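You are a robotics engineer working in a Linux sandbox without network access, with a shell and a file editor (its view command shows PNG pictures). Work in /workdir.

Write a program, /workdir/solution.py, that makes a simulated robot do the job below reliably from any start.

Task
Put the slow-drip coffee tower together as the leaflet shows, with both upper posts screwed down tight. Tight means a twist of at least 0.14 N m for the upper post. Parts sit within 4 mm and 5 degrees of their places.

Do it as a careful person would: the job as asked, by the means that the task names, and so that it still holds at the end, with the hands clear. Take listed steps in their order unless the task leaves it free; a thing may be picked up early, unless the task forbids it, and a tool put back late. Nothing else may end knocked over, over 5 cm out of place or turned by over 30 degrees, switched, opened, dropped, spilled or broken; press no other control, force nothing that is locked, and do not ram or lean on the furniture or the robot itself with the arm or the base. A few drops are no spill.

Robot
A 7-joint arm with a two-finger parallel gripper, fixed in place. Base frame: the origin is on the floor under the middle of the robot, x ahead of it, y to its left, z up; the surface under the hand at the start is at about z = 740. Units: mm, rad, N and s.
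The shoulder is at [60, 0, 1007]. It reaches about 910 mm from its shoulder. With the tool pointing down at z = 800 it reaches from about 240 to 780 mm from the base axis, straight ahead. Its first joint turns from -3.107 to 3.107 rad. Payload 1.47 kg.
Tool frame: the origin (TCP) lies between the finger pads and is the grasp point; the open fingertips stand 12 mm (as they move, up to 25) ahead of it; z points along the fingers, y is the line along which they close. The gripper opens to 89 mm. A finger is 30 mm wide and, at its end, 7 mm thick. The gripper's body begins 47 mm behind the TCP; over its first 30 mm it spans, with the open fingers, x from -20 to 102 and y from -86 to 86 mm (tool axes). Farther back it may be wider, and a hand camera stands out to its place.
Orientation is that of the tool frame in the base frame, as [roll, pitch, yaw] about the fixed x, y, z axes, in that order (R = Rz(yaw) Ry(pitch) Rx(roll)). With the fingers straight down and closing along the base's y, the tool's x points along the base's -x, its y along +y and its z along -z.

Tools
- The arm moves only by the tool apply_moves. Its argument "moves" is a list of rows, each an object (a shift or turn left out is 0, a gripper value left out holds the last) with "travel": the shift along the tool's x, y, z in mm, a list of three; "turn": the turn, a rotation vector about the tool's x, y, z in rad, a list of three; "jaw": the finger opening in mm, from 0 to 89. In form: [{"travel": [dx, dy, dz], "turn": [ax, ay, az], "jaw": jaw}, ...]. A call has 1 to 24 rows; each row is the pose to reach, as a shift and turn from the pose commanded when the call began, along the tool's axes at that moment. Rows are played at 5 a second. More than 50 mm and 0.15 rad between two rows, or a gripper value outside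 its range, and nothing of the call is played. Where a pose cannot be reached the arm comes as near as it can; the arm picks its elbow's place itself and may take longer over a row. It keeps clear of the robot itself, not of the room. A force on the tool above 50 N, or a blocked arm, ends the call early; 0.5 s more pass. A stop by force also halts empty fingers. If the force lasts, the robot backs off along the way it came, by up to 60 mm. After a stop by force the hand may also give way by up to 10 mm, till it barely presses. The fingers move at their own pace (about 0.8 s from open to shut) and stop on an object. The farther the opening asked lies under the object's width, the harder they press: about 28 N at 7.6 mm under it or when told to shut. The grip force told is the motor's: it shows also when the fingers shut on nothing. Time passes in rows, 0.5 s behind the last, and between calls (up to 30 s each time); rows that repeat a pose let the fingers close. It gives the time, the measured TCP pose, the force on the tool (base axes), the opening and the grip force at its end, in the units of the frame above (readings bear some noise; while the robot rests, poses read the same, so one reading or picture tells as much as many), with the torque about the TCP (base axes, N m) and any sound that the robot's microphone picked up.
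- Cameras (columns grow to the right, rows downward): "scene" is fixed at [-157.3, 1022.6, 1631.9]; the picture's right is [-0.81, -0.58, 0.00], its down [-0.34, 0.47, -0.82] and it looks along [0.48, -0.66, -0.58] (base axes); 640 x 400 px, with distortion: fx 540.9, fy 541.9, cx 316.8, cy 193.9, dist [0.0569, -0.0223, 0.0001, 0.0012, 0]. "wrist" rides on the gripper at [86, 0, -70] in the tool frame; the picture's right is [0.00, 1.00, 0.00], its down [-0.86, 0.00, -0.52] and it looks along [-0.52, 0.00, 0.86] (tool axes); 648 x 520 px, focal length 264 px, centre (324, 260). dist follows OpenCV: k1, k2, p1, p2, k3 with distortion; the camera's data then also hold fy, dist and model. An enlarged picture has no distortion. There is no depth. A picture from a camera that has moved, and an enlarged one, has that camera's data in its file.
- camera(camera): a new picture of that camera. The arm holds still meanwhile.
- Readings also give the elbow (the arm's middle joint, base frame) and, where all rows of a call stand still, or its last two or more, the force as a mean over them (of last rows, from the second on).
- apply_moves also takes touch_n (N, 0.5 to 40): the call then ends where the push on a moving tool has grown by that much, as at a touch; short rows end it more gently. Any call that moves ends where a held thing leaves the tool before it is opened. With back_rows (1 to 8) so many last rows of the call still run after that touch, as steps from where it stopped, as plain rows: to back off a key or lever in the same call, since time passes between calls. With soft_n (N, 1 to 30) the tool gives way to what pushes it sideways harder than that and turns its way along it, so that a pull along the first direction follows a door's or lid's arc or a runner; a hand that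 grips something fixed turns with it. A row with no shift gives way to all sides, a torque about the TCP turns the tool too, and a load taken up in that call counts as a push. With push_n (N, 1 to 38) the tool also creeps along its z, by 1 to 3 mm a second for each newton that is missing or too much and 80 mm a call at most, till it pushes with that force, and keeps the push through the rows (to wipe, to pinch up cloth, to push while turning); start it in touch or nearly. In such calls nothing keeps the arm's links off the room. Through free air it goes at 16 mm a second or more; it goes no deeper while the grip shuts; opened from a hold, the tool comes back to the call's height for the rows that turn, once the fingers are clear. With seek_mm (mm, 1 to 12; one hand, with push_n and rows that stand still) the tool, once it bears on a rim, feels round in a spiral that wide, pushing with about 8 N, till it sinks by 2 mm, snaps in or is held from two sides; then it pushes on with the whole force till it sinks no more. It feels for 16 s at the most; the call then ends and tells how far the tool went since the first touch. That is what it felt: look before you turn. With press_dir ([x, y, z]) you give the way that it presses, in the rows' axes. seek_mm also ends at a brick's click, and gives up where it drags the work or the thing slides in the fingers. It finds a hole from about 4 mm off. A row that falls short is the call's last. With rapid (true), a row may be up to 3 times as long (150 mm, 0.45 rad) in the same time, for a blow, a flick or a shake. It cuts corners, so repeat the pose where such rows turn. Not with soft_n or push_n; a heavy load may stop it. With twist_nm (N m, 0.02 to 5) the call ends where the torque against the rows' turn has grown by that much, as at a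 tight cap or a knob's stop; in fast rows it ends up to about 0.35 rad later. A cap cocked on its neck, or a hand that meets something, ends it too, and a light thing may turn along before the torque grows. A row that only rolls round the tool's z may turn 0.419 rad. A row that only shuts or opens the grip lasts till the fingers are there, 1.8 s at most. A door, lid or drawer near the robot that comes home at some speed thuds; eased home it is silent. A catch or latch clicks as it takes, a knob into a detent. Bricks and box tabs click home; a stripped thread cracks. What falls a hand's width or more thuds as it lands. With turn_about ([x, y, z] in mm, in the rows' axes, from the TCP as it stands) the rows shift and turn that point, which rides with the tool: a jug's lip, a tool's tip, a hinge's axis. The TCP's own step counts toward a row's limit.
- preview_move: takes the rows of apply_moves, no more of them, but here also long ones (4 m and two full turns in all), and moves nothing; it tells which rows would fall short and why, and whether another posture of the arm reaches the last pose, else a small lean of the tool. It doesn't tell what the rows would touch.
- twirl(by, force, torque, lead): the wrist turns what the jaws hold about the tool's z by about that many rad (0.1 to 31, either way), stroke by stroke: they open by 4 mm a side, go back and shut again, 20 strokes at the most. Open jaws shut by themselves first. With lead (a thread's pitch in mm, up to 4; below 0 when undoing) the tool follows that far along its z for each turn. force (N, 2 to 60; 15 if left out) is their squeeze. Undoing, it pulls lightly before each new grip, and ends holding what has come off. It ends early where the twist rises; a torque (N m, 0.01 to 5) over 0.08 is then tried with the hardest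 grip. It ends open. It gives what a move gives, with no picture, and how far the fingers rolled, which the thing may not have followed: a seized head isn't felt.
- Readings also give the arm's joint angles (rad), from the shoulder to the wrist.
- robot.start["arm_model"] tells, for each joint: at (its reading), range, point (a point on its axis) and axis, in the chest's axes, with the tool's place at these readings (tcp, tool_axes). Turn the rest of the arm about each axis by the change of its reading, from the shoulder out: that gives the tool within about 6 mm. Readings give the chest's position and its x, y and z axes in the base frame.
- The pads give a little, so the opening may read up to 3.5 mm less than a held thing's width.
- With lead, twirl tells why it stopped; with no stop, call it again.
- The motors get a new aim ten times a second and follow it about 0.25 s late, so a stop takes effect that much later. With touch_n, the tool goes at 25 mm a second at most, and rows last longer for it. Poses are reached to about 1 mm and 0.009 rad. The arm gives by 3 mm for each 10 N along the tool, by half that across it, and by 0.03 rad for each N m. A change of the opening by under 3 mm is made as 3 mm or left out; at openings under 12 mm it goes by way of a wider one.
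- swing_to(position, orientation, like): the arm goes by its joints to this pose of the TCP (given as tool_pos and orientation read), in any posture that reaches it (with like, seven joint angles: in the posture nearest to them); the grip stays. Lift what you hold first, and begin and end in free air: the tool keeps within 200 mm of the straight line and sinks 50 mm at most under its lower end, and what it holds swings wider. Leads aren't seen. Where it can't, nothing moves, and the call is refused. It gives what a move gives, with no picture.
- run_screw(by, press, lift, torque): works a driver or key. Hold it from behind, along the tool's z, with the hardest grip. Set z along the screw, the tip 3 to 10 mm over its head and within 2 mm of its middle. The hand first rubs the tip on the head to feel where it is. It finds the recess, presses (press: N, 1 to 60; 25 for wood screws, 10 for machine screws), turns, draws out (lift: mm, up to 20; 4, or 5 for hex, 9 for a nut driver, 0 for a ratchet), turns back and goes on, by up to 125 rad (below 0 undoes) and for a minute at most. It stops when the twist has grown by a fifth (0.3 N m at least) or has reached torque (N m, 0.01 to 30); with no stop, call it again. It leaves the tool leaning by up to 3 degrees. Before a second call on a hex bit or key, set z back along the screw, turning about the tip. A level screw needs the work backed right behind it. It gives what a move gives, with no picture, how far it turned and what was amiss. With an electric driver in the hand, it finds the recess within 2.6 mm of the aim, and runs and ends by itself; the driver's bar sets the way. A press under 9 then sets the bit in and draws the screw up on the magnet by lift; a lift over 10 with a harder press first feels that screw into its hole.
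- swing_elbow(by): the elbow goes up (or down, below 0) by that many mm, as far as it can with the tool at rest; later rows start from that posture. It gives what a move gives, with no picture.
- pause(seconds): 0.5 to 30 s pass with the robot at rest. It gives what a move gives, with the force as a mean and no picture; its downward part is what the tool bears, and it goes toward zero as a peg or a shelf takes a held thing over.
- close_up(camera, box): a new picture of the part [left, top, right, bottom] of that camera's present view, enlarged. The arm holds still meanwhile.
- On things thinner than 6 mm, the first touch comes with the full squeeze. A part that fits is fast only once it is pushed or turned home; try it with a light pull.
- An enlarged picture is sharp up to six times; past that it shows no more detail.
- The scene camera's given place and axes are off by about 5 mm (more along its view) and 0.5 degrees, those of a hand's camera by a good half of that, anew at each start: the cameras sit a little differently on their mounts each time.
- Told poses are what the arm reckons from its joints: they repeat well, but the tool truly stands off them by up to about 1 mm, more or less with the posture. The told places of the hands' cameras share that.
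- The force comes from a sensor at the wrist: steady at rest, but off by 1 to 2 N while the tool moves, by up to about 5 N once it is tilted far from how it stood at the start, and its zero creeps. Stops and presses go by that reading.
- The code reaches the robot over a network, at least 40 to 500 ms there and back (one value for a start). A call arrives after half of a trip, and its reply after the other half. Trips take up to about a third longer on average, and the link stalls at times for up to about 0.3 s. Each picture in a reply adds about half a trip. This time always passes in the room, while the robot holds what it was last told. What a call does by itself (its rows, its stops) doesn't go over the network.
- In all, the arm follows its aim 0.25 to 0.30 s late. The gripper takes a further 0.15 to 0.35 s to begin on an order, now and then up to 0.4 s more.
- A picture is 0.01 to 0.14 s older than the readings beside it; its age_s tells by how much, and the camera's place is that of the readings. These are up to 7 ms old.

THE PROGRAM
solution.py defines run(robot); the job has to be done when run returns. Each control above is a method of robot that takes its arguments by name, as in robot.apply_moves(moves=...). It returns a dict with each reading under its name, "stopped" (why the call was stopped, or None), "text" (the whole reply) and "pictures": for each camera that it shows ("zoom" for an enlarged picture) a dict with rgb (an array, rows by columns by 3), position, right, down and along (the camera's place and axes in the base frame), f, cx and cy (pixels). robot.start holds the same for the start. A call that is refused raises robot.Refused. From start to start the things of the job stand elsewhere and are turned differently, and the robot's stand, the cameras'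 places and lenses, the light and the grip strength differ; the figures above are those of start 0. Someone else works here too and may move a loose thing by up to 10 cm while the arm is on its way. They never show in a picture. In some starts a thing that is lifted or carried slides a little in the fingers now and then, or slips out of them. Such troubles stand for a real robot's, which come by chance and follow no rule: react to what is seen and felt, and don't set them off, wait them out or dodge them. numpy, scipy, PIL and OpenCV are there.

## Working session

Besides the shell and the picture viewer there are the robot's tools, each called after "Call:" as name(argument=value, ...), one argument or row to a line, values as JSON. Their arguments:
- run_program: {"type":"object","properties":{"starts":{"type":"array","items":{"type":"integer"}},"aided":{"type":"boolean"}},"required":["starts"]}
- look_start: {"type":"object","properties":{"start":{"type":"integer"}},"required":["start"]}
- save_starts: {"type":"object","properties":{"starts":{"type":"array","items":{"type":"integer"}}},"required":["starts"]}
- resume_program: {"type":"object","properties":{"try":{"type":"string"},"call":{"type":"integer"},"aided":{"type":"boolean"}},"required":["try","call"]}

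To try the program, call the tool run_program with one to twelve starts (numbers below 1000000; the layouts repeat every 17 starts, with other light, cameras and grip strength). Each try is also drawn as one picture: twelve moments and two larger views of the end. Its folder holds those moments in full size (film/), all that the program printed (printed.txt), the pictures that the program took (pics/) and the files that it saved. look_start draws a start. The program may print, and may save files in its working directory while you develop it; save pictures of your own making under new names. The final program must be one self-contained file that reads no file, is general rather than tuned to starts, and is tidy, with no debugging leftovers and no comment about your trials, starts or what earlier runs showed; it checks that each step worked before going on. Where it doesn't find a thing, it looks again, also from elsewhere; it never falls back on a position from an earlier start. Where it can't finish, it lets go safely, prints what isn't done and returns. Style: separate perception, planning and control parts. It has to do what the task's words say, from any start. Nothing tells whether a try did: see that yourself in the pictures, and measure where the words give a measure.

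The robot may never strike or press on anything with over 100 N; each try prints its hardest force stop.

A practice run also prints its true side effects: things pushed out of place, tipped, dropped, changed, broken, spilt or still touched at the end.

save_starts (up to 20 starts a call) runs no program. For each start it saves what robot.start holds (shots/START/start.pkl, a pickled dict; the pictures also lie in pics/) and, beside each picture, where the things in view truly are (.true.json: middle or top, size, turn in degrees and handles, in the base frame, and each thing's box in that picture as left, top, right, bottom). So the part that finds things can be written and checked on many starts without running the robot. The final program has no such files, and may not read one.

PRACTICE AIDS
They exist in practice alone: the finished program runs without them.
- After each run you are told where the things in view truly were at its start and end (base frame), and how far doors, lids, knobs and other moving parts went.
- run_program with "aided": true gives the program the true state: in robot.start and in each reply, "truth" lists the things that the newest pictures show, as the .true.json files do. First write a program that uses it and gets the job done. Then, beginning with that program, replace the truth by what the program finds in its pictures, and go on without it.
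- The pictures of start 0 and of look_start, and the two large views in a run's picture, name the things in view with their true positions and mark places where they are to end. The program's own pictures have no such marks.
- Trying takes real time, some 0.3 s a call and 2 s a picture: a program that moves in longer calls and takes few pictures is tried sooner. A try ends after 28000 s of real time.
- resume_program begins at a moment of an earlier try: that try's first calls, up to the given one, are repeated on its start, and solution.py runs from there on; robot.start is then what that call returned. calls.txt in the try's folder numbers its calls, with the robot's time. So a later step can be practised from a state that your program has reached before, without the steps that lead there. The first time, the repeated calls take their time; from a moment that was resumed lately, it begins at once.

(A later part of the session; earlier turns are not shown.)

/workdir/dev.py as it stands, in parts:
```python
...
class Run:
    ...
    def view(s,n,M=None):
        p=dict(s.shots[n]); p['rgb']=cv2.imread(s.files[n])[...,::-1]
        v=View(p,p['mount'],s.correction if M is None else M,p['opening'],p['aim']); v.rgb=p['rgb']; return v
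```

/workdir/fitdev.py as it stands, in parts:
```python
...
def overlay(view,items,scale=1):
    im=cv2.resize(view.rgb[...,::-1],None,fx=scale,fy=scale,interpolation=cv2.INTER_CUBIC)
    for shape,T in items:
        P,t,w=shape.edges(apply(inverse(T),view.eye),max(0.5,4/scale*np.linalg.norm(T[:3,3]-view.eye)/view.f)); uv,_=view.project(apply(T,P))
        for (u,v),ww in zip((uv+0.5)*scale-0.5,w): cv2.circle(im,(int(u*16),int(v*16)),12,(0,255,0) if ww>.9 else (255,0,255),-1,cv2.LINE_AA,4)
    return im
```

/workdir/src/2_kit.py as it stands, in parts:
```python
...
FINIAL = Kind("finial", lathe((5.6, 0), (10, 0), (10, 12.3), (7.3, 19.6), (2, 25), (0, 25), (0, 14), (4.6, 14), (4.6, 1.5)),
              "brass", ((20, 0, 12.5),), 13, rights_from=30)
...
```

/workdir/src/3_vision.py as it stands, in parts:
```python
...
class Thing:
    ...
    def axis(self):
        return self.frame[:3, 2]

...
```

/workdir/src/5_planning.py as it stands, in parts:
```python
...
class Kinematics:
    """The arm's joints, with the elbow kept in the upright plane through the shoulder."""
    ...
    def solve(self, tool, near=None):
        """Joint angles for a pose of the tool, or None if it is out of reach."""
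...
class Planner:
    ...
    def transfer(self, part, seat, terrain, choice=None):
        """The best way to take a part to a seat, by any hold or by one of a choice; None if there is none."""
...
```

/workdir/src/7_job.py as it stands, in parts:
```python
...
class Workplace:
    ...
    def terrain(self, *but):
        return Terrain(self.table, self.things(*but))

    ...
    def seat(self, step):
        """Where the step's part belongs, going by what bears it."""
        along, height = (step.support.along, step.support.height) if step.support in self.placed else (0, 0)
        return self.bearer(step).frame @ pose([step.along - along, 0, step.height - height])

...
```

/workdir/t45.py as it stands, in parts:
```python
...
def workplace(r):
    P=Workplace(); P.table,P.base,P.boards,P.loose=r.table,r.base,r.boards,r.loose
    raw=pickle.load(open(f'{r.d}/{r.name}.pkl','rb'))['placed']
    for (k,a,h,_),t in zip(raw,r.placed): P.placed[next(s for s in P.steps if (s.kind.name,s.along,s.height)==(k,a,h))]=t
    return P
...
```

```bash
cd /workdir && cat src/6_control.py; sed -n 1,300p src/7_job.py
```

```text
# ======================================================================================
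# Control
# ======================================================================================

class Trouble(Exception):
    """Something has not gone as planned."""


class OutOfReach(Trouble):
    """The arm could not go all the way, though nothing stopped it."""


class Arm:
    """The robot's moves and the hand's readings.

    Rows count from the pose last commanded, which the hand only reaches to within a millimetre. That pose,
    the aim, is reckoned from the rows sent and from the readings since the last stop.
    """

    def __init__(self, robot):
        self.robot = robot
        self.note(robot.start)
        self.reckon()

    def note(self, reply):
        self.tool, self.joints = tool_pose(reply), np.array(reply["joint angles"])
        self.opening, self.force = reply["opening"], np.array(reply["wrist_force"])
        return reply

    def reckon(self, sent=None):
        if sent is None or self.off_by(sent) > 3:
            self.aim, self.readings = self.tool, 1
        else:
            self.readings = min(self.readings + 1, 8)
            self.aim = between(sent, self.tool, 1 / self.readings)

    def off_by(self, target):
        """How far the hand is from a pose, at its worst within a finger's length."""
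        error = inverse(self.tool) @ target
        return np.linalg.norm(error[:3, 3]) + 60 * np.linalg.norm(turn_of(error))

    def play(self, poses, **options):
        """Plays the poses as rows; gives why they were stopped, if they were."""
        while poses:
            batch, poses = poses[:24], poses[24:]
            steps = [inverse(self.aim) @ target for target in batch]
            rows = [{"travel": step[:3, 3].tolist(), "turn": turn_of(step).tolist()} for step in steps]
            stopped = self.note(self.robot.apply_moves(moves=rows, **options))["stopped"]
            self.reckon(None if stopped else batch[-1])
            if stopped or (poses and self.off_by(batch[-1]) > 8):
                return stopped
        return None

    def follow(self, path):
        """Goes along a path through free air, easing in and out."""
        if not path:
            return
        fine = [tool for a, b in zip([self.aim] + path, path) for tool in line(a, b, STEP_SHIFT / 8, STEP_TURN / 8)]
        rows = [fine[k] for k in range(min(3, len(fine) - 1), len(fine) - 3, 8)] + fine[-3:-2] + fine[-1:]
        stopped = self.play(rows)
        if stopped:
            raise Trouble(f"a move was stopped ({stopped})")
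        if self.off_by(path[-1]) > 15:
            raise OutOfReach("a move fell short")

    def feel(self, path, step=5.0, touch=6.0):
        """Goes slowly along a path; tells whether it was stopped short of the end, as by a touch."""
        rows = [tool for a, b in zip([self.aim] + path, path) for tool in line(a, b, step, 0.04)]
        return self.play(rows, touch_n=touch) is not None or self.off_by(path[-1]) > 8

    def lower(self, home, touch=5.0):
        """Lowers the hand till it bears on something, giving way to lead-ins; tells how far short of home it is."""
        goal, short = shifted(home, -4 * UP), np.inf
        while True:
            self.feel([goal], 1.5, touch)
            before, short = short, (self.tool - home)[2, 3]
            if short < 1.5 or short > before - 0.7:
                return short
            goal[:2, 3] = self.tool[:2, 3]

    def seek(self, home, push):
        """Feels round for the hole under the hand and presses down there; tells how far short of home it ends."""
        down = -UP @ self.aim[:3, :3]
        self.note(self.robot.apply_moves(moves=4 * [{}], push_n=push, seek_mm=3.0, press_dir=down.tolist()))
        self.reckon()
        return (self.tool - home)[2, 3]

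    def jaw(self, opening):
        self.note(self.robot.apply_moves(moves=[{"jaw": float(opening)}]))

    def swing(self, tool, joints):
        """Goes by the joints to a pose, in the posture nearest to these; tells whether the robot would."""
        angles = Rotation.from_matrix(tool[:3, :3]).as_euler("xyz")
        try:
            reply = self.note(self.robot.swing_to(position=tool[:3, 3].tolist(), orientation=angles.tolist(),
                                                  like=joints.tolist()))
        except self.robot.Refused:
            return False
        self.aim, self.readings = (self.tool, 1) if reply["stopped"] else (tool, 4)
        return not reply["stopped"]

    def repose(self, joints):
        """Brings the arm back to a posture that it has strayed from, by small steps and with the tool in place."""
        if abs(self.joints[2]) > 0.45 or abs(self.joints[4] - joints[4]) > 1.5:
            for like in np.linspace(self.joints, joints, 2 + int(np.abs(joints - self.joints).max() / 0.4))[1:]:
                self.swing(self.aim, like)

    def travel(self, leg):
        """Follows poses through open air in their postures, a few at a time where the wrist is nearly straight."""
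        while leg:
            count = next((k + 1 for k, (_, joints) in enumerate(leg)
                          if abs(joints[5]) < 0.5 and np.abs(joints - leg[0][1]).max() > 0.35), len(leg))
            self.repose(leg[0][1])
            self.follow([tool for tool, _ in leg[:count]])
            self.repose(leg[count - 1][1])
            leg = leg[count:]

    def unwind(self):
        """Rolls the wrist back to the middle of its range."""
        self.follow([self.aim @ turned(-share * self.joints[6] * UP) for share in (0.5, 1.0)])

    def twirl(self, **arguments):
        reply = self.note(self.robot.twirl(**arguments))
        self.reckon()
        return reply


class Camera:
    """The hand camera."""

    def __init__(self, robot, arm):
        self.robot, self.arm, self.correction = robot, arm, np.eye(4)
        picture = robot.start["pictures"]["wrist"]
        self.mount = inverse(arm.tool) @ camera_pose(picture)
        self.focal, self.centre = picture["f"], np.array([picture["cx"], picture["cy"]])
        self.size = np.array(picture["rgb"].shape[1::-1])

    def sight_from(self, tool):
        return Sight(tool @ self.mount @ self.correction, self.focal, self.centre, self.size, tool, self.arm.opening)

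    def whole(self, aim):
        picture = self.robot.camera(camera="wrist")["pictures"]["wrist"]
        return View(picture, self.mount, self.correction, self.arm.opening, aim)

    def close_up(self, points, border):
        """An enlarged picture of these points and so many mm round them."""
        sight, aim = self.sight_from(self.arm.tool), points.mean(0)
        pixels, border = sight.project(points), border * self.focal / max(sight.depth(aim), 30)
        low, high = (np.clip(corner, 0, self.size) for corner in (pixels.min(0) - border, pixels.max(0) + border))
        extent = self.size * np.clip(((high - low) / self.size).max(), 0.2, 1)
        corner = np.clip((low + high - extent) / 2, 0, self.size - extent)
        picture = self.robot.close_up(camera="wrist", box=[*corner.tolist(), *(corner + extent).tolist()])
        return View(picture["pictures"]["zoom"], self.mount, self.correction, self.arm.opening, aim)


# ======================================================================================
# The job
# ======================================================================================

TIGHTENING_TORQUE, THREAD_PITCH, THREAD_LENGTH, POST_OPENING = 0.22, 1.0, 5.0, 36.0
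FELT_WITHIN, SEATED_WITHIN, UPRIGHT_WITHIN = 2.0, 3.0, np.radians(4)
PLAY = 2.2                              # of a part in its seat
HOVER = 7.0                             # over a seat, before a part goes in
SHUT, GRIP_WITHIN = 3.0, 5.5            # the opening with nothing in the fingers, and how near a part's width it is with one
ALL_ROUND = np.array([1.15, 2.45, -2.45, -1.15])    # bearings to look at something from
MOST_TRIES = 7                          # at any one step of the leaflet


class Workplace:
    """What is known to be where."""

    def __init__(self):
        self.steps, self.table, self.base = leaflet(), None, None
        self.boards, self.loose, self.placed = [], [], {}

    def things(self, *but):
        return [thing for thing in (self.base, *self.boards, *self.loose, *self.placed.values())
                if thing is not None and thing not in but]

    def near(self, thing):
        """The things round this one, except those that it is made up of."""
        return [other for other in self.things(thing) if other.distance(thing.middle) < 130 + thing.kind.shape.radius
                and not (thing.kind is STAND and np.median(thing.distance(other.probes)) < 2)]

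    def terrain(self, *but):
        return Terrain(self.table, self.things(*but))

    def missing(self, kind):
        return 2 - sum(thing.kind is kind for thing in self.things())

    def bearer(self, step):
        return self.placed.get(step.support, self.base)

    def landmark(self, step):
        """What to go by in finding the step's seat: its bearer, and with the base the posts once both are on."""
        posts = sum(part.kind is POST for part in self.placed.values())
        return Thing(STAND, self.base.frame) if posts == 2 and step.support is None else self.bearer(step)

    def seat(self, step):
        """Where the step's part belongs, going by what bears it."""
        along, height = (step.support.along, step.support.height) if step.support in self.placed else (0, 0)
        return self.bearer(step).frame @ pose([step.along - along, 0, step.height - height])

    def is_seated(self, step, part, slack=1):
        off = np.linalg.norm(part.middle - Thing(step.kind, self.seat(step)).middle)
        return (off < slack * SEATED_WITHIN + THREAD_LENGTH * (step.kind is POST)
                and angle_between(part.axis, UP) < slack * UPRIGHT_WITHIN)

    def burdens(self, part):
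        """The loose parts that lie on this one."""
        return [other for other in self.loose if other is not part and other.middle[2] > part.middle[2]
                and part.distance(other.points - 3 * UP).min() < min(0, part.distance(other.points).min() - 1)]

    def blockers(self, step):
        """The loose parts that lie in the step's seat or over it."""
        seated = Thing(step.kind, self.seat(step)).points[::3]
        way = np.vstack([seated + rise * UP for rise in (2, 12, 22, 32)])
        return [part for part in self.loose if part.distance(way).min() < -1]

    def berths(self, part):
        """Poses to set a part aside in, the handiest first: upright, tipped so as to right itself, lying, or as it is."""
        kind, berths = part.kind, []
        for board, (x, y) in product(self.boards if kind.spout else (), HOLDERS):
            holder = Thing(kind, board.frame @ pose([BOARDS[board.kind] * x, y, HOLDER_TOP - kind.entry]))
            if all(other.distance(holder.middle) > 55 for other in self.loose if other is not part):
                berths.append(holder.frame)
        terrain, attitudes = self.terrain(part), []
        spot = terrain.open_spot()
        tilts = sorted({0, kind.rights_from / 2, kind.rights_from}) * (not kind.spout) + [90, 120] * kind.round
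        for tilt in np.radians(tilts):
            yaws = heading(spot) + np.radians([90, -90, 135, -135, 180, 0] if tilt or not kind.round else [0])
            attitudes += [rotation(yaw * UP) @ rotation(tilt * (Y if kind.round else X)) for yaw in yaws]
        for axes in attitudes + [part.frame[:3, :3]]:
            thing = Thing(kind, pose(axes=axes))
            thing.frame = shifted(thing.frame, spot - [*thing.middle[:2], thing.points[:, 2].min()])
            berths += [thing.frame] * bool(terrain.room(thing.points + 5 * UP))
        return berths

    def move_tower(self, frame):
        if frame[:3, 0] @ self.base.frame[:3, 0] < 0:
            frame = frame @ turned(np.pi * UP)
        motion = frame @ inverse(self.base.frame)
        for thing in (self.base, *self.placed.values()):
            thing.frame = motion @ thing.frame

    def go_by(self, step, landmark):
        """Takes in where the step's landmark has been seen; beyond a part's play, the whole tower has moved."""
        motion = landmark.middle - self.landmark(step).middle
        if step.support is None:
            self.move_tower(landmark.frame)
        elif np.linalg.norm(motion[:2]) > PLAY:
            self.move_tower(shifted(self.base.frame, motion * [1, 1, 0]))
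        self.bearer(step).frame = landmark.frame

    def has_left_its_seat(self, step, views):
        """Whether the views speak plainly against a placed part being where it was put."""
        part = self.placed[step]
        others = self.near(part)
        views = nearest_views(views, part, others)
        if len(views) < 2 or any(later.support is step for later in self.placed):
            return False
        there, seen = refine(part, views, FIXED, others, (2, 1)), refit(part, views, others)
        if self.is_seated(step, seen, slack=2) or np.linalg.norm(seen.middle - part.middle) < SEATED_WITHIN:
            return seen.score < 0.6 * FOUND
        return there.score < 0.5 * FOUND or seen.score > max(FOUND, there.score + 0.1)

    def review(self, views):
        """Brings all this up to date from new views: refits what is there, strikes what is gone and seeks it."""
        base = Thing(BASE, self.base.frame)
        for base in [base] if confirm(base, views, self.near(self.base)) else self.table.find(BASE, 1, views, []):
            self.move_tower(base.frame)
        for board in self.boards:
            confirm(board, views, self.near(board))
        for step in reversed(self.steps):
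            if step in self.placed and self.has_left_its_seat(step, views):
                self.loose.append(self.placed.pop(step))
        lost = [part for part in self.loose if not confirm(part, views, self.near(part))]
        self.loose = [part for part in self.loose if part not in lost]
        for kind in filter(self.missing, PARTS):
            self.look_for(kind, views, [part for part in lost if part.kind is kind])
        for step in self.steps:
            if step not in self.placed and step.support in (None, *self.placed):
                for part in [part for part in self.loose if part.kind is step.kind and self.is_seated(step, part)][:1]:
                    self.loose.remove(part)
                    self.placed[step] = Thing(step.kind, self.seat(step))

    def verify(self, part, close_views, views):
        """Strikes a faintly seen part unless closer views bear it out, and seeks another in its stead."""
        others = self.near(part)
        if len(nearest_views(close_views, part, others)) > 1:
            seen = self.table.judged(refit(part, close_views, others), close_views, others)
            if seen.score > FOUND + 0.05:
                part.frame, part.score = seen.frame, max(seen.score, PLAINLY_FOUND)
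            else:
                self.loose.remove(part)
                self.table.refuted.append(part)
                self.look_for(part.kind, close_views + views, [part])

    def look_for(self, kind, views, lost):
        """Looks for the missing parts of a kind, first where the lost ones were."""
        spots = [np.r_[thing.middle[:2], thing.points[:, 2].min()] for thing in lost]
        if kind is POST:
            pegs = [apply(board.frame, np.array([BOARDS[board.kind] * PEG[0], PEG[1], 0])) for board in self.boards]
            spots += [peg for peg in pegs if all(thing.distance(peg + 50 * UP) > 0 for thing in self.loose)]
        found = self.table.find(kind, self.missing(kind), views, self.things(), spots)
        self.loose += found
        if kind is SHELF and len(self.boards) < 2:
            boards = [self.table.board_under(shelf, views) for shelf in found]
            self.boards += [board for board in boards if board.score > 0.6 * FOUND]


class Job:
    def __init__(self, robot):
        self.arm, self.kinematics, self.place = Arm(robot), Kinematics(robot.start), Workplace()
        self.camera, self.planner = Camera(robot, self.arm), Planner(self.kinematics)
        self.hold, self.taken_from, self.focus = None, None, None
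        self.has_bearings, self.tight = False, set()

    # ---- getting about

    def body(self):
        """Points on the hand and on what it holds, in the tool frame."""
        hand = hand_points(round(self.arm.opening))
        return np.vstack([hand, self.hold.points]) if self.hold else hand

    def go(self, goal):
        """Takes the hand, with what it holds, over everything in the way to a pose."""
        route = self.planner.route(self.arm.aim, goal, self.body(), self.place.terrain())
        if route is None:
            raise OutOfReach("there is no clear way for the hand")
        self.arm.follow(route.out)
        for leg in route.legs:
            self.arm.travel(leg)
        if route.down and self.arm.feel(route.down):
            raise Trouble("the hand met something on its way down")

    def high_above(self, angle):
        """A pose for a wide view in that direction from the robot, and the spot that it looks at."""
        foot = self.kinematics.shoulder * [1, 1, 0] + NOMINAL_TABLE * UP
        target = foot + 540 * level(angle)
        return self.planner.aimed(foot + 440 * level(angle) + 540 * UP, target, self.camera.mount), target

    def swing(self, tool):
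        """Takes the hand, which is high up already, to another such pose from whatever posture the arm is in."""
        if not self.arm.swing(tool, self.kinematics.solve(tool)):
            self.arm.unwind()
            self.arm.follow([tool])

    def withdraw(self):
        """Takes the hand up and away from everything."""
        tool = self.high_above(np.clip(heading(self.arm.tool[:3, 3] - self.kinematics.shoulder), -1.6, 1.6))[0]
        try:
            self.go(tool)
        except Trouble:
            self.arm.feel([shifted(self.arm.aim, max(0, tool[2, 3] - 60 - self.arm.aim[2, 3]) * UP)], touch=10)
            self.swing(tool)

    # ---- looking

    def overview(self, headings):
        """Whole pictures from high above."""
        views = []
        for angle in np.radians(headings):
            tool, target = self.high_above(angle)
            if views:
                self.arm.follow([tool])
            else:
                self.swing(tool)
            views.append(self.camera.whole(target))
        return views

    def look_round(self, points, bearings, distance, border):
        """Pictures of these points from several sides."""
        views, target = [], (points.min(0) + points.max(0)) / 2
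        if (self.arm.tool[:3, 3] - target) @ np.cross(UP, target) < 0:
            bearings = bearings[::-1]
        for bearing in bearings:
            tool = self.planner.vantage(target, bearing, distance, self.camera.mount, self.body(), self.place.terrain())
            if tool is not None:
                with suppress(OutOfReach):
                    self.go(tool)
                    views.append(self.camera.close_up(points, border))
        return views

    def look_at(self, thing, tool, stiffness, last=None):
        """Refits a thing from two close pictures, taken with the hand near this pose and turned like it."""
        views, others = [], self.place.near(thing)
        for lookout in self.planner.lookouts(tool, self.body(), self.hold, thing, self.camera.sight_from,
                                             self.place.terrain(), others, last):
            self.go(lookout)
            views.append(self.camera.close_up(thing.points, 15))
            if self.hold:
                views[-1].mask(Thing(self.hold.kind, self.arm.tool @ self.hold.frame))
        seen = measure(thing, views, others, stiffness)
        if seen is None:
            self.focus, thing.score = thing.middle, 0.0
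            raise Trouble(f"a {thing.kind.name} is not where it was")
        return seen

    def get_bearings(self):
        """Finds the table, the base and the boards, and calibrates the camera on the base."""
        place, wide = self.place, []
        place.loose, place.boards = [], []
        for headings in ((-25, 0, 25, 50, 75), (62, 37, 12, -12, -37, -62)):
            wide += self.overview(headings)
            place.table = Table(wide)
            bases = place.table.find(BASE, 1, wide, [])
            if bases:
                break
        else:
            raise Trouble("the base is nowhere to be seen")
        place.base, views = bases[0], []
        for spin in (-2.2, -0.75, 0.75, 2.2):
            axes = rotation((heading(place.base.middle) + spin) * UP) @ rotation(np.pi * X)
            self.go(pose(place.base.frame[:3, 3] + 235 * UP, axes))
            views.append(self.camera.close_up(place.base.points, 12))
        views += self.look_round(place.base.points, (1.5, np.pi, -1.5), 270, 12) + wide
        place.base = calibrate(place.base, views)[0]
        place.base, self.camera.correction = calibrate(place.base, views, self.feel_plate() - PLATE)
        place.table.height = place.base.frame[2, 3]
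        place.table.trace(wide)
        place.loose = place.table.find(SHELF, 2, wide, [place.base])
        boards = [place.table.board_under(shelf, wide) for shelf in place.loose]
        place.boards = [board for board in boards if board.score > 0.6 * FOUND]
        self.has_bearings = True

    def feel_plate(self):
        """The height of the base's plate, from a light touch with the shut fingers."""
        base = self.place.base.frame
        across = base[:3, 1] * np.sign(base[:3, 1] @ base[:3, 3])
        tool = pose(base[:3, 3] + (PLATE + fingertip(0)) * UP, rotation(heading(across) * UP) @ rotation(np.pi * X))
        self.arm.jaw(0)
        self.go(shifted(tool, 8 * UP))
        touched = self.arm.feel([shifted(tool, -8 * UP)], 1.0, 4)
        height = self.arm.tool[2, 3] - fingertip(0)
        self.arm.feel([shifted(self.arm.aim, 20 * UP)])
        if not touched:
            raise Trouble("the base's plate is not where it was seen")
        return height

    def survey(self):
        """Looks over the work area, ever more widely, till every part has been found."""
        place = self.place
        usual = [(zone.middle - 15 * place.table.back, 230) for zone in (place.base, *place.boards)]
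        rounds = [(usual, 0.0), (place.table.zones(), 0.4), (usual, -0.5)]
        for zones, turn in rounds if self.focus is None else [([(self.focus, 160)], 0.0)] + rounds:
            views = []
            for middle, radius in sorted(zones, key=lambda zone: heading(zone[0])):
                area = circle(radius, place.table.height + 15, 50)[0] + middle * [1, 1, 0]
                views += self.look_round(area, ALL_ROUND + turn, 140 + 1.3 * radius, 0)
            place.review(views)
            self.look_closer(views)
            if not any(map(place.missing, PARTS)):
```

```bash
cd /workdir && sed -n 301,570p src/7_job.py; cat debug.py; cat dev.py; cat show.sh
```

```text
                break
        self.focus = None

    def look_closer(self, views):
        """Has a close look at each part that these views have shown only faintly."""
        visited = []
        for _ in range(10):
            for part in [part for part in self.place.loose if part.score < PLAINLY_FOUND and part not in visited][:1]:
                visited.append(part)
                self.place.verify(part, self.look_round(part.points, ALL_ROUND, 200 + part.kind.shape.radius, 35), views)

    # ---- handling parts

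    def take(self, part, transfer):
        hold, tool, opening, tuck = transfer.hold, transfer.pick.tool, transfer.pick.opening, transfer.pick.tuck
        depth = max(hold.depth, tuck)
        self.arm.jaw(opening)
        seen = self.look_at(part, shifted(backed_off(tool, tuck), hold.depth * UP), FREE, backed_off(tool, depth + 12))
        motion, part.frame = seen.frame @ inverse(part.frame), seen.frame
        tool, self.focus = motion @ tool, part.middle
        if np.linalg.norm(turn_of(motion)) > 0.4:
            raise Trouble(f"a {part.kind.name} lies otherwise than it seemed to")
        if self.arm.feel([backed_off(tool, depth), tool]):
            if self.arm.off_by(tool) > 4:
                self.let_go(opening, depth)
                raise Trouble(f"the fingers met something beside a {part.kind.name}")
            self.arm.play([backed_off(self.arm.aim, 1.5)])
        grasped = inverse(self.arm.tool) @ part.frame
        self.arm.jaw(0)
        self.hold = Hold(part.kind, shifted(grasped, -apply(grasped, part.kind.shape.middle)[1] * Y), hold.width)
        way_out = [shifted(backed_off(self.arm.aim, back), rise * UP) for back, rise in ((0, 4), (tuck, 4), (tuck, LIFT))]
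        if abs(self.arm.opening - hold.width) > GRIP_WITHIN or self.arm.feel(way_out if tuck else way_out[2:], touch=15):
            self.let_go(opening, depth)
            raise Trouble(f"a {part.kind.name} could not be lifted")
        self.place.loose.remove(part)
        self.taken_from = part.frame

    def holding(self):
        return self.hold is not None and self.arm.opening > SHUT

    def let_go(self, opening, depth):
        self.hold = None
        self.arm.jaw(opening)
        self.arm.feel([backed_off(self.arm.aim, depth + 12)])

    def check_hold(self):
        """Sees how the part sits in the fingers now; tells whether it has slid."""
        if not self.holding():
            raise Trouble(f"a {self.hold.kind.name} has slipped out of the fingers")
        held = Thing(self.hold.kind, self.arm.tool @ self.hold.frame)
        seen = refit_in_hand(held, self.camera.close_up(held.points, 22))
        self.hold = Hold(seen.kind, inverse(self.arm.tool) @ seen.frame, self.hold.width)
        return np.linalg.norm(seen.points - held.points, axis=1).max() > 2.5

    def line_up(self, step, stance):
        """Brings the held part over its seat, as both are now seen; gives the stance with the part at home."""
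        place, above = self.place, (step.kind.entry + HOVER) * UP
        seen = self.look_at(place.landmark(step), shifted(stance.tool, above), LEVEL)
        place.go_by(step, seen)
        for look in range(5):
            if self.check_hold():
                stance = self.planner.stance(place.seat(step), self.hold, place.terrain(), above[2])
                if stance is None:
                    raise Trouble(f"a {step.kind.name} has slid too far in the fingers")
            elif look:
                break
            self.go(shifted(self.hold.tool_for(place.seat(step), stance.tool), above))
        stance = Stance(self.hold.tool_for(place.seat(step), stance.tool), stance.opening)
        self.arm.feel([shifted(stance.tool, above)])
        return stance

    def put(self, step, stance):
        """Seats the held part, and sees that it sits right."""
        place, allowance = self.place, FELT_WITHIN + THREAD_LENGTH * (step.kind is POST)
        for push in (10.0, 16.0, 25.0):
            stance = self.line_up(step, stance)
            short = self.arm.lower(stance.tool)
            if allowance < short < step.kind.entry - FELT_WITHIN and self.holding():
                short = self.arm.lower(stance.tool, push)
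            if short > allowance and self.holding():
                short = self.arm.seek(stance.tool, push)
            if short < allowance and self.holding():
                break
            self.arm.feel([shifted(self.arm.aim, (step.kind.entry + HOVER) * UP)], touch=15)
        else:
            raise Trouble(f"a {step.kind.name} does not go into its place")
        part = Thing(step.kind, place.seat(step))
        place.loose.append(part)
        self.focus = part.middle
        self.let_go(stance.opening, self.hold.depth)
        seen = refine(part, [self.camera.close_up(part.points, 12)], RESTING, place.near(part), CLOSE_REACHES)
        if seen.score < FOUND or not place.is_seated(step, seen):
            raise Trouble(f"a {step.kind.name} does not sit right")
        place.loose.remove(part)
        place.placed[step] = part

    def set_down(self, frame, stance):
        """Sets the held part down off the tower, and finds out how it has come to rest."""
        self.go(shifted(self.hold.tool_for(frame, stance.tool), LIFT * UP))
        self.check_hold()
        home = self.hold.tool_for(frame, stance.tool)
        self.arm.feel([shifted(home, LIFT * UP)])
        if self.arm.lower(home) > 8 and self.hold.kind.spout and frame[2, 2] > 0.99:
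            self.arm.seek(home, 10.0)
        part = Thing(self.hold.kind, self.arm.tool @ self.hold.frame)
        self.place.loose.append(part)
        self.focus = part.middle
        self.let_go(stance.opening, self.hold.depth)

    def clearing(self, parts, seat):
        """The part to set aside, with the way to do it: one of these, to lie more handily, or one that hems them in."""
        place, planner = self.place, self.planner
        for part in parts:
            if not place.burdens(part):
                yield part, planner.removal(part, place.berths(part), place.terrain(part), seat)
        for part in parts:
            gaps = {other: other.distance(part.probes).min() for other in place.loose if other is not part}
            neighbours = sorted((other for other in gaps if gaps[other] < 90), key=gaps.get)
            if neighbours and planner.can_grasp(part, place.terrain(part, *neighbours)):
                neighbours.sort(key=lambda other: not planner.can_grasp(part, place.terrain(part, other)))
            else:
                neighbours = []
            for other in place.burdens(part) + neighbours:
                if not place.burdens(other):
                    berths = [berth for berth in place.berths(other) if part.distance(berth[:3, 3]) > 70]
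                    yield other, planner.removal(other, berths, place.terrain(other))

    def nudge(self, part, path):
        """Pushes a part lightly with the shut fingers, and comes back the same way."""
        entry, start, end = path
        self.arm.jaw(0)
        self.go(entry)
        self.focus = part.middle + (end - start)[:3, 3]
        if not self.arm.feel([start], touch=4):
            self.arm.feel([end], 3.0, 4)
            self.arm.feel([start])
        self.arm.feel([entry])

    def make_room(self, parts, seat=None):
        """Does one thing toward freeing these parts: sets something aside or, failing that, pushes one into the open."""
        for mover, transfer in self.clearing(parts, seat):
            if transfer:
                self.take(mover, transfer)
                self.set_down(transfer.seat, transfer.place)
                return self.survey()
        for part in parts:
            path = self.planner.dislodging(part, self.place.terrain(part))
            if path:
                self.nudge(part, path)
                return self.survey()
        raise Trouble(f"no {parts[0].kind.name} can be reached")

    def fit(self, step):
        """Takes a part of the step's kind to its seat, or makes room for that."""
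        place, seat = self.place, self.place.seat(step)
        blockers, parts = place.blockers(step), [part for part in place.loose if part.kind is step.kind]
        if not parts:
            raise Trouble(f"no {step.kind.name} is to be found")
        for part in sorted(parts, key=lambda part: np.linalg.norm(part.middle - seat[:3, 3])):
            if not place.burdens(part) and blockers in ([], [part]):
                transfer = self.planner.transfer(part, seat, place.terrain(part))
                if transfer:
                    self.take(part, transfer)
                    return self.put(step, transfer.place)
        return self.make_room(blockers) if blockers else self.make_room(parts, seat)

    def tighten(self, step):
        """Screws an upper post down till it takes the torque, and sees that it has come down on the shelf."""
        place, post = self.place, self.place.placed[step]
        tool = self.planner.over_post(place.seat(step))
        if tool is None:
            raise Trouble("a post is too far off to be turned")
        self.focus = post.middle
        self.arm.jaw(POST_OPENING)
        self.go(tool)
        resists = any("twist" in (self.arm.twirl(
            by=31.0, force=15.0, torque=TIGHTENING_TORQUE, lead=THREAD_PITCH)["stopped"] or "") for _ in range(8))
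        self.arm.jaw(POST_OPENING)
        self.arm.unwind()
        seen = self.look_at(post, self.arm.aim, STANDING)
        if not resists or (seen.frame - place.seat(step))[2, 3] > SEATED_WITHIN:
            raise Trouble("a post is not screwed down")
        post.frame = seen.frame
        self.tight.add(step)

    # ---- the whole

    def pending(self):
        self.tight &= set(self.place.placed)
        return [step for step in self.place.steps
                if step not in (self.tight if step.kind is POST else self.place.placed)]

    def inspect_tower(self):
        """Looks the finished tower over from all round."""
        points = np.vstack([thing.points[::20] for thing in (self.place.base, *self.place.placed.values())])
        self.place.review(self.look_round(points, (1.0, 2.0, np.pi, -2.0, -1.0), 330, 12))

    def empty_hand(self):
        """Sets down whatever is held: where it came from, in the open or, failing that, on what is under it."""
        if self.hold:
            self.arm.jaw(0)
        try:
            if self.holding():
                terrain, held = self.place.terrain(), Thing(self.hold.kind, self.arm.tool @ self.hold.frame)
                for frame in [self.taken_from] + self.place.berths(held):
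                    stance = self.planner.stance(frame, self.hold, terrain, LIFT)
                    if stance:
                        return self.set_down(frame, stance)
        except Trouble as trouble:
            self.report(trouble)
        if self.holding():
            self.arm.feel([shifted(self.arm.aim, -400 * UP)], touch=4)
            self.let_go(self.hold.width + 12, self.hold.depth)
        if self.hold:
            self.hold, self.focus = None, self.arm.tool[:3, 3]
        return None

    def take_stock(self):
        """Empties the hand and finds out how things lie now."""
        self.empty_hand()
        if self.place.base:
            self.withdraw()
        if not self.has_bearings:
            self.get_bearings()
        self.survey()

    def assemble(self):
        """Works through the leaflet, taking stock anew after each trouble."""
        tries, informed = Counter(), False
        while self.pending() and tries[self.pending()[0]] < MOST_TRIES:
            tries[self.pending()[0]] += 1
            try:
                if not informed:
                    self.take_stock()
                informed = True
                for step in self.pending()[:1]:
                    if step in self.place.placed:
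                        self.tighten(step)
                    else:
                        self.fit(step)
                if not self.pending():
                    self.inspect_tower()
            except (Trouble, self.arm.robot.Refused) as trouble:
                self.report(trouble)
                informed = False

    def finish(self):
        """Leaves the hand empty and clear of everything."""
        try:
            self.empty_hand()
            if self.place.base:
                self.withdraw()
        except (Trouble, self.arm.robot.Refused) as trouble:
            self.report(trouble)

    def report(self, trouble):
        print(f"Trouble: {trouble}.")


def run(robot):
    job = Job(robot)
    job.assemble()
    job.finish()
    pending = job.pending()
    print("Not done: " + ", ".join(step.kind.name for step in pending) if pending else "The tower is complete.")


# ---- development hooks
import pickle, time, traceback, os
np.set_printoptions(precision=2, suppress=True, linewidth=170)
LOG = open("log.txt", "w"); SHOTS = []; JOB = []; DEPTH = [0]; DUMPS = []
def log(*a):
    print(f"[{JOB[0].arm.time if JOB else 0:.0f} {time.process_time():.0f} c{CALLS[0]}]", *a, file=LOG, flush=True)
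CALLS = [0]
def wrap(cls, name):
    def deco(f):
        orig = getattr(cls, name)
        setattr(cls, name, lambda *a, **k: f(orig, *a, **k))
    return deco
def gwrap(name):
    def deco(f):
        orig = globals()[name]
        globals()[name] = lambda *a, **k: f(orig, *a, **k)
    return deco
@wrap(Job, "__init__")
def _(orig, self, robot):
    orig(self, robot); JOB.append(self)
@wrap(Arm, "note")
def _(orig, self, reply):
    self.time = reply["time_s"]; self.reply = reply; CALLS[0] += bool(JOB)
    st = reply["stopped"]
    extra = [l for l in reply["text"].split("\n") if l.split(":")[0] not in ("time_s", "tool_pos", "orientation", "wrist_force", "mean force", "moment", "opening", "finger_force", "joint angles", "elbow", "chest position", "chest axes", "stopped", "joints allow a turn about the tool's z of") and not l.endswith("can: row 1")]
    extra = [l[:200] for l in extra if not l.startswith(("stopped in row", "truth", "stops so far"))]
    if JOB and (extra or (st and "by as much as was asked" not in st)): log("  NOTE:", st, extra, reply["wrist_force"], reply["tool_pos"], reply["opening"])
    return orig(self, reply)
@wrap(View, "__init__")
def _(orig, self, picture, mount, correction, opening, aim):
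    orig(self, picture, mount, correction, opening, aim); self.number = len(SHOTS); CALLS[0] += 1
    j = JOB[0]
    SHOTS.append({**{k: v for k, v in picture.items() if k != "rgb"}, "mount": mount, "opening": opening, "aim": aim, "q": j.arm.joints, "hold": j.hold and (j.hold.kind.name, j.hold.frame)})
def brief(t): return f"{t.kind.name} {t.middle.round(1)} tilt {np.degrees(angle_between(t.axis, UP)):.1f} score {t.score:.2f}"
def pack(t): return (t.kind.name, BOARDS.get(t.kind, 0), t.frame, t.score)
def state():
    j = JOB[0]; w = j.place
    return dict(correction=j.camera.correction, table={**w.table.__dict__, "refuted": []}, base=pack(w.base), boards=[pack(t) for t in w.boards], loose=[pack(t) for t in w.loose],
                placed=[(s.kind.name, s.along, s.height, pack(t)) for s, t in w.placed.items()], mount=j.camera.mount, tight=[s.along for s in j.tight])
FITS = []
def dump(name, **more):
    pickle.dump(dict(truth=TRUTH, shots=SHOTS, fits=FITS, start={k: v for k, v in JOB[0].arm.robot.start.items() if k != "pictures"}, **state(), **more), open(name, "wb"))
@wrap(Workplace, "review")
def _(orig, self, views):
    n = len(DUMPS); DUMPS.append(n); dump(f"before{n}.pkl", views=[v.number for v in views]); known = self.things()
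    orig(self, views); log(f"review {n} views {views[0].number}-{views[-1].number} base", self.base.frame[:3, 3], "mount", JOB[0].camera.correction[:3, 3], "missing", [k.name for k in PARTS if self.missing(k)])
    for t in self.things():
        if t not in known and t.kind not in BOARDS or n == 0: log("    new", brief(t))
    for t in known:
        if t not in self.things() and t.kind not in BOARDS: log("    gone", brief(t))
    if n == 0: dump("survey.pkl")
    try:
        for t in truths(views).values():
            if t["name"].split()[-1] in [k.name for k in PARTS] and min(np.linalg.norm(o.middle - t["centre"]) for o in self.things()) > 5: log("    UNKNOWN", t["name"], t["centre"], t["yaw"], t["tilt"])
        if not JOB[0].pending():
            for t in truths(views).values(): log("    TRUE", t["name"], apply(inverse(self.base.frame), np.array(t["centre"])).round(1), t["tilt"])
    except Exception: log(traceback.format_exc(), str(TRUTH.get(views[0].number))[:300])
def truths(views):
    lists = [TRUTH.get(v.number) or [] for v in views]
    return {(t["name"], tuple(t["centre"])): t for l in lists for t in (l["things"] if isinstance(l, dict) else l) if "centre" in t}
@wrap(Workplace, "has_left_its_seat")
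def _(orig, self, step, views):
    r = orig(self, step, views); part = self.placed[step]; others = self.near(part); vs = nearest_views(views, part, others)
    if len(vs) > 1 and (r or not JOB[0].pending()): log("    left", r, step.kind.name, step.along, f"there {refine(part, vs, FIXED, others, (2, 1)).score:.2f}", diff(part, refit(part, vs, others)))
    return r
@wrap(Job, "set_down")
def _(orig, self, frame, stance):
    log("  set down", frame[:3, 3], frame[:3, 2]); return orig(self, frame, stance)
@wrap(Arm, "seek")
def _(orig, self, home, push):
    r = orig(self, home, push); log("    SEEK", push, "to", (self.tool - home)[:3, 3], self.opening); return r
def diff(a, b): return f"d {b.middle - a.middle} {np.degrees(turn_of(b.frame @ inverse(a.frame))).round(1)} score {b.score:.2f}"
@gwrap("measure")
def _(orig, thing, views, others, stiffness):
    r = orig(thing, views, others, stiffness); FITS.append(("measure", [v.number for v in views], pack(r or thing), [pack(o) for o in others]))
    log("    measure", thing.kind.name, [v.number for v in views], r and diff(thing, r)); return r
@gwrap("refit_in_hand")
def _(orig, held, view):
    r = orig(held, view); FITS.append(("hand", [view.number], pack(r), [pack(held)])); R = view.tool[:3, :3]
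    big = np.linalg.norm(r.points - held.points, axis=1).max() > 2.5
    log("    SLID" if big else "    hand", view.number, f"d {(r.middle - held.middle) @ R} {np.degrees(turn_of(r.frame @ inverse(held.frame)) @ R).round(1)} score {r.score:.2f}"); return r
@wrap(Workplace, "is_seated")
def _(orig, self, step, part, slack=1):
    r = orig(self, step, part, slack)
    if slack == 1 and part not in self.loose and step not in self.placed: log("    seated", r, diff(Thing(step.kind, self.seat(step)), part))
    return r
@wrap(Job, "fit")
def _(orig, self, step):
    log("STEP", step.kind.name, step.along); return orig(self, step)
@wrap(Job, "take")
def _(orig, self, part, tr):
    h = tr.hold; log(f"  take {brief(part)} costs {h.cost:.1f} {tr.pick.cost:.1f} {tr.place.cost:.1f} foot {h.frame[:3, 3]} ax {h.frame[:3, 2]}")
    orig(self, part, tr); log("    taken", self.arm.opening)
@wrap(Arm, "lower")
def _(orig, self, home, touch=5.0):
    a, c = (self.tool - home)[:3, 3], CALLS[0]; r = orig(self, home, touch)
    if touch > 5: log("    SEEK straight", touch, a[2].round(1), r.round(1))
    pass; log("    lower from", a, "to", (self.tool - home)[:3, 3], "calls", CALLS[0] - c, self.opening); return r
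@wrap(Job, "feel_plate")
def _(orig, self):
    r = orig(self); log("plate felt", round(r - PLATE, 2), "seen", self.place.base.frame[2, 3].round(2)); return r
@wrap(Job, "report")
def _(orig, self, trouble):
    log("TROUBLE", trouble, self.arm.tool[:3, 3], self.arm.opening); DUMPS.append(0); dump(f"trouble{len(DUMPS)}.pkl")
    TROUBLES.append(str(trouble))
    if len(TROUBLES) > MAXT[0] or (len(TROUBLES) > 3 and len(set(TROUBLES[-4:])) == 1 and "slipped" not in TROUBLES[-1]): raise RuntimeError("too many troubles")
TROUBLES = []; MAXT = [14]
@wrap(Arm, "swing")
def _(orig, self, tool, joints):
    q = self.joints; r = orig(self, tool, joints)
    if not r or np.abs(q - joints).max() > 0.45 and JOB[0].has_bearings: log("    swing", r, q, joints)
    return r
TRUTH = {}
@wrap(Camera, "close_up")
def _(orig, self, points, border):
    if type(self.robot).__name__ != "R":
        class R:
            wrapped = True
            def __init__(s, r): s.r = r
            def __getattr__(s, n): return getattr(s.r, n)
            def close_up(s, **k):
                reply = s.r.close_up(**k); TRUTH[len(SHOTS)] = reply.get("truth"); return reply
        self.robot = R(self.robot)
    return orig(self, points, border)
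_run = run
def run(robot):
    try: _run(robot)
    except Exception: log(traceback.format_exc()); print(traceback.format_exc()[-120:])
    finally: dump("end.pkl"); log("end"); print(len(TROUBLES), "troubles")
@wrap(Job, "nudge")
def _(orig, self, part, path):
    log("  set down NUDGE", brief(part), (path[2] - path[1])[:3, 3], path[1][:3, 2]); return orig(self, part, path)
@wrap(Job, "finish")
def _(orig, self):
    import resource; log("memory", resource.getrusage(resource.RUSAGE_SELF).ru_maxrss // 1024); return orig(self)
@wrap(Workplace, "verify")
def _(orig, self, part, close, views):
    known, b = self.things(), brief(part); orig(self, part, close, views); log("    verify", [v.number for v in close], b, "->", f"{part.score:.2f}" if part in self.loose else "gone")
    for t in self.things():
        if t not in known: log("    new", brief(t))
import glob, pickle, json, time, sys, os
os.environ.setdefault('OPENBLAS_NUM_THREADS','1')
for _f in sorted(glob.glob('/workdir/src/[0-9]_*.py')): exec(compile(open(_f).read(),_f,'exec'))
from mont import mont
np.set_printoptions(precision=2,suppress=True,linewidth=170)
_a=np.arcsin(0.5172); MOUNT=pose([85.65,0,-70.35],np.c_[[0,1,0],[-np.cos(_a),0,-np.sin(_a)],[-np.sin(_a),0,np.cos(_a)]])
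def mkview(p,M=np.eye(4),dist=400):
    v=View(p,MOUNT,M,p.get('opening',88.7),p['aim'] if 'aim' in p else np.array(p['position'])+dist*np.array(p['along'])); v.rgb=p['rgb']; return v
def load(s):
    V,T,S=pickle.load(open(f'/workdir/data/v{s}.pkl','rb')); return dict(V),T,S
def geo(name):
    p=json.load(open(f'/workdir/geo/{name}.json')); p['rgb']=cv2.imread(f'/workdir/geo/{name}.png')[...,::-1]; return p
def overlay(view,things,scale=1,others=(),masked=True,dot=10):
    im=cv2.resize(view.rgb[...,::-1],None,fx=scale,fy=scale,interpolation=cv2.INTER_CUBIC)
    for t in things:
        P,_,w=view.outline(t,150 if t.kind.round else 300,others)
        for (u,v),ww in zip((view.project(P)+0.5)*scale-0.5,w): cv2.circle(im,(int(u*16),int(v*16)),dot,(0,255,0) if ww>.9 else (255,0,255),-1,cv2.LINE_AA,4)
    return im
def crop(view,thing,size=300,margin=1.25,**k):
    c=view.project(thing.middle); r=thing.kind.shape.radius*margin*view.focal/view.depth(thing.middle); s=size/2/r
    im=overlay(view,[thing],s,**k) if s<4 else overlay(view,[thing],4,**k); s=min(s,4)
    im=cv2.getRectSubPix(im,(int(2*r*s),)*2,tuple(float(x) for x in (c+.5)*s-.5)); return cv2.resize(im,(size,size))
KINDS={'tower base':BASE,'drip server':SERVER,'server funnel':FUNNEL,'grounds cylinder':CYLINDER,'drip spreader':SPREADER,'drip valve':VALVE,'water globe':GLOBE,'globe lid':LID,'post finial':FINIAL,'tower shelf':SHELF}
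BYNAME={k.name:k for k in PARTS+(BASE,STAND)}
def unpack(p): return Thing([k for k,h in BOARDS.items() if h==p[1]][0] if p[0]=='board' else BYNAME[p[0]],p[2],p[3])
class Run:
    def __init__(s,d,name='end'):
        s.d=d=glob.glob(f'/workdir/runs/*{d}')[-1]; s.__dict__.update(pickle.load(open(f'{d}/{name}.pkl','rb')))
        s.files=sorted((f for f in glob.glob(d+'/pics/*.png') if not os.path.basename(f).startswith('000')),key=lambda f:int(os.path.basename(f).split('_')[0]))
        t=Table.__new__(Table); t.__dict__.update(s.table); s.table=t
        s.base=unpack(s.base); s.boards=[unpack(p) for p in s.boards]; s.loose=[unpack(p) for p in s.loose]; s.placed=[unpack(p[3]) for p in s.placed]
    def view(s,n,M=None):
        p=dict(s.shots[n]); p['rgb']=cv2.imread(s.files[n])[...,::-1]
        v=View(p,p['mount'],s.correction if M is None else M,p['opening'],p['aim']); v.rgb=p['rgb']; return v
grep "INJECT\|TROUBLE\|UNKNOWN\|  new\|gone\|review\|set down\|left True\|^[A-Za-z]*Error\|SLID\|SEEK" $1/log.txt | awk '/review 0/{skip=1;next} /review|INJECT|TROUBLE|SLID|SEEK|set down/{skip=0} !skip' | grep -v "injected slipped" | grep -v "review.*missing \[\]" | sed 's/ base \[.*missing/ missing/; s/ [0-9]* c[0-9]*\]/]/; s/a move fell short (stopped in row [0-9]*: the held thing left the tool[^)]*)/LOST/; s/  */ /g' | cut -c1-110
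```

```bash
cd /workdir && grep -n "" runs/023_start115/log.txt | sed -n '/1448/,$p' | cut -c1-220 | head -30; cat t15.py t25.py t45.py t48.py
```

```text
173:[1448 167 c536] review 4 views 134-137 base [385.36 467.59 740.42] mount [-0.54 -0.91  0.87] missing []
174:[1448 167 c536]     new finial [636.9 201.2 759.6] tilt 88.7 score 0.66
175:[1448 167 c536] STEP finial -108.0
176:[1448 171 c536]   take finial [636.9 201.2 759.6] tilt 88.7 score 0.66 costs 4.4 0.8 2.5 foot [-18.5    0.    22.99] ax [1. 0. 0.]
177:[1465 171 c541]     measure finial [138, 139] d [ 0.29  0.51 -0.2 ] [ 0.2  1.8 -0.5] score 0.82
178:[1473 171 c544] TROUBLE the fingers met something beside a finial [643.5 201.4 820.3] 31.8
179:[1502 174 c556] review 6 views 140-143 base [385.36 467.59 740.42] mount [-0.54 -0.91  0.87] missing []
180:[1502 174 c556] STEP finial -108.0
181:[1502 177 c556]   take finial [637.  201.1 759.4] tilt 89.9 score 0.74 costs 4.4 0.8 2.5 foot [-18.5    0.    22.99] ax [1. 0. 0.]
182:[1516 178 c561]     measure finial [144, 145] d [ 0.1   0.32 -0.2 ] [0.1 0.7 0.8] score 0.87
183:[1524 178 c564] TROUBLE the fingers met something beside a finial [643.6 200.3 820.8] 31.8
184:[1550 180 c574] review 8 views 146-149 base [385.36 467.59 740.42] mount [-0.54 -0.91  0.87] missing []
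185:[1550 180 c574] STEP finial -108.0
186:[1550 183 c574]   take finial [636.8 201.1 759.1] tilt 89.8 score 0.74 costs 4.4 0.8 2.5 foot [-18.5    0.    22.99] ax [1. 0. 0.]
187:[1564 184 c579]     measure finial [150, 151] d [0.35 0.59 0.28] [0.1 0.5 0.9] score 0.86
188:[1572 184 c582] TROUBLE the fingers met something beside a finial [643.7 200.9 820.7] 31.8
189:[1602 186 c594] review 10 views 152-155 base [385.36 467.59 740.42] mount [-0.54 -0.91  0.87] missing []
190:[1602 186 c594] STEP finial -108.0
191:[1602 190 c594]   take finial [637.  201.  759.4] tilt 89.8 score 0.74 costs 4.4 0.8 2.5 foot [-18.5    0.    22.99] ax [1. 0. 0.]
192:[1616 191 c599]     measure finial [156, 157] d [0.32 0.53 0.02] [0.1 0.6 0.5] score 0.84
193:[1624 191 c602] TROUBLE the fingers met something beside a finial [643.8 201.3 820.8] 31.8
194:[1624 191 c602] Traceback (most recent call last):
195:  File "solution.py", line 2128, in assemble
196:    self.fit(step)
197:    ~~~~~~~~^^^^^^
198:  File "solution.py", line 2166, in <lambda>
199:    setattr(cls, name, lambda *a, **k: f(orig, *a, **k))
200:                                       ~^^^^^^^^^^^^^^^
201:  File "solution.py", line 2244, in _
202:    log("STEP", step.kind.name, step.along); return orig(self, step)
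from dev import *
# t15.py size run:view run:view ... : crops round the fitted thing
size=int(sys.argv[1]); ims=[]; R={}
for a in sys.argv[2:]:
    d,n,*m=a.split(':'); n=int(n); r=R.setdefault(d,None) or Run(d); R[d]=r
    for kind,nums,t,oth in r.fits:
        if n in nums:
            t=unpack(t); oth=[unpack(o) for o in oth] if kind=='measure' else []
            v=r.view(n); h=r.shots[n]['hold']
            if h and kind=='measure': v.mask(Thing(BYNAME[h[0]],v.tool@h[1]))
            ims.append(crop(v,t,size,float(m[0]) if m else 1.4,others=oth,dot=14))
            print(a,t.kind.name,round(refine(t,[v],FIXED,oth,(1,)).score,2), v.outline(t,120,oth)[2].sum(),end='; ')
c=max(1,1300//size)
while len(ims)%c and len(ims)>c: ims.append(0*ims[0])
cv2.imwrite('tmp/a.png',np.vstack([np.hstack(ims[i:i+c]) for i in range(0,len(ims),c)]))
from dev import *
# t25.py size run:dump:x,y,z[:radius] : crops of the dump's views round a point
size=int(sys.argv[1]); ims=[]
for a in sys.argv[2:]:
    d,name,p,*m=a.split(':'); r=Run(d,name); p=np.array(eval(p),float); rad=float(m[0]) if m else 80; vs=[r.view(n) for n in r.views]
    vs=sorted(vs,key=lambda v:np.linalg.norm(v.aim-p)-1e4*v.shows(p[None])[0])[:4]
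    for v in vs:
        c=v.project(p); w=rad*v.focal/v.depth(p); ims.append(cv2.resize(cv2.getRectSubPix(v.rgb[...,::-1].copy(),(int(2*w),)*2,tuple(map(float,c))),(size,size),interpolation=cv2.INTER_CUBIC))
cv2.imwrite('tmp/a.png',np.vstack([np.hstack(ims[i:i+4]) for i in range(0,len(ims),4)]))
from dev import *
def workplace(r):
    P=Workplace(); P.table,P.base,P.boards,P.loose=r.table,r.base,r.boards,r.loose
    raw=pickle.load(open(f'{r.d}/{r.name}.pkl','rb'))['placed']
    for (k,a,h,_),t in zip(raw,r.placed): P.placed[next(s for s in P.steps if (s.kind.name,s.along,s.height)==(k,a,h))]=t
    return P
if __name__=='__main__':
  r=Run('020_start105','end'); r.name='end'; P=workplace(r); pl=Planner(Kinematics(r.start))
  step=next(s for s in P.steps if s not in P.placed); seat=P.seat(step); print(step.kind.name,seat[:3,3]); part=[t for t in P.loose if t.kind is step.kind][0]; print(part.middle,part.axis)
  ter=P.terrain(part)
  H=[h for h in holds(part.kind) if h.fits]; print(len(H),Counter(round(np.degrees(np.arctan2(h.frame[0,2],-h.frame[2,2]))) for h in H))
  ang=lambda h:round(np.degrees(np.arctan2(h.frame[0,2],-h.frame[2,2])))
  print('grasp',Counter(ang(h) for h in H if pl.grasp(part,h,ter)))
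  print('seat',Counter(ang(h) for h in H if h.can_lift(seat) and pl.stance(seat,h,ter,25)))
  for b in P.berths(part)[:0]:
    t=pl.transfer(part,b,ter); u=pl.transfer(at_rest(Thing(part.kind,b)),seat,ter); print(b[:3,3],b[:3,2],t and ang(t.hold),u and ang(u.hold),dict(Counter(ang(h) for h in H if abs(ang(h))<70 and pl.grasp(Thing(part.kind,b),h,ter))))
  t0=time.time(); t=pl.transfer(part,seat,ter); print(t and (ang(t.hold),t.cost),time.time()-t0); t=pl.removal(part,P.berths(part),ter,seat); print(t.seat[:3,2:].T,time.time()-t0)
from t45 import *
# t48.py run dump : redo a review and plan the next step
r=Run(*sys.argv[1:3]); r.name=sys.argv[2]; P=workplace(r); pl=Planner(Kinematics(r.start)); vs=[r.view(n) for n in r.views]; t0=time.time()
known=P.things(); P.review(vs); br=lambda t:f'{t.kind.name} {t.middle} {t.axis} {t.score:.2f}'
new=[t for t in P.things() if t not in known]
for t in new: print('new',br(t))
for t in known:
    if t not in P.things(): print('gone',br(t))
print('missing',[k.name for k in PARTS if P.missing(k)],f'{time.time()-t0:.0f}s')
if new: cv2.imwrite('tmp/a.png',np.vstack([np.hstack([crop(v,t,300,others=P.near(t)) for v in (nearest_views(vs,t)*4)[:4]]) for t in new[:3]]))
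step=next(s for s in P.steps if s not in P.placed); seat=P.seat(step); parts=[t for t in P.loose if t.kind is step.kind]
for p in parts:
    t=pl.transfer(p,seat,P.terrain(p)); print('direct',br(p),t and t.cost,[b.kind.name for b in P.burdens(p)])
job=Job.__new__(Job); job.place,job.planner=P,pl
for m,t in job.clearing(parts,seat):
    print('clear',br(m),t and (t.cost,t.hold.width,t.pick.tool[:3,2:].T,t.seat[:3,2:].T,t.place.tool[:3,2]),f'{time.time()-t0:.0f}s')
    if t: break
```

```bash
cd /workdir && cat > t50.py <<'E'
from t45 import *
r=Run('023_start115','end'); r.name='end'; P=workplace(r); pl=Planner(Kinematics(r.start))
step=next(s for s in P.steps if s not in P.placed); seat=P.seat(step)
p=[t for t in P.loose if t.kind is FINIAL and t.axis[2]<.5][0]
t=pl.transfer(p,seat,P.terrain(p)); print(t.pick.tool, t.hold.depth, t.pick.tuck, pl.kinematics.solve(t.pick.tool))
for n in (156,157): print(r.shots[n]['q'])
cv2.imwrite('tmp/a.png',np.hstack([overlay(r.view(n),[p],1) for n in (152,157)]))
E
python3 t50.py; tail -12 runs/023_start115/calls.txt | cut -c1-400
```

```text
[[  0.99  -0.11  -0.01 643.43]
 [ -0.11  -0.99   0.   200.86]
 [ -0.01  -0.    -1.   782.36]
 [  0.     0.     0.     1.  ]] 20.0 0 [0.33 0.71 0.   1.57 0.   0.87 0.44]
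[ 0.35  0.36 -0.09  2.02  0.05  0.76  0.35]
[ 0.39  0.66 -0.07  1.57  0.05  0.92  0.41]
591 1596.3 s swing_to
592 1596.9 s close_up
593 1601.5 s apply_moves
594 1602.0 s close_up
595 1608.7 s apply_moves
596 1612.7 s apply_moves
597 1613.3 s close_up
598 1616.1 s apply_moves
599 1616.6 s close_up
600 1619.8 s apply_moves
601 1621.1 s apply_moves
602 1623.6 s apply_moves
```

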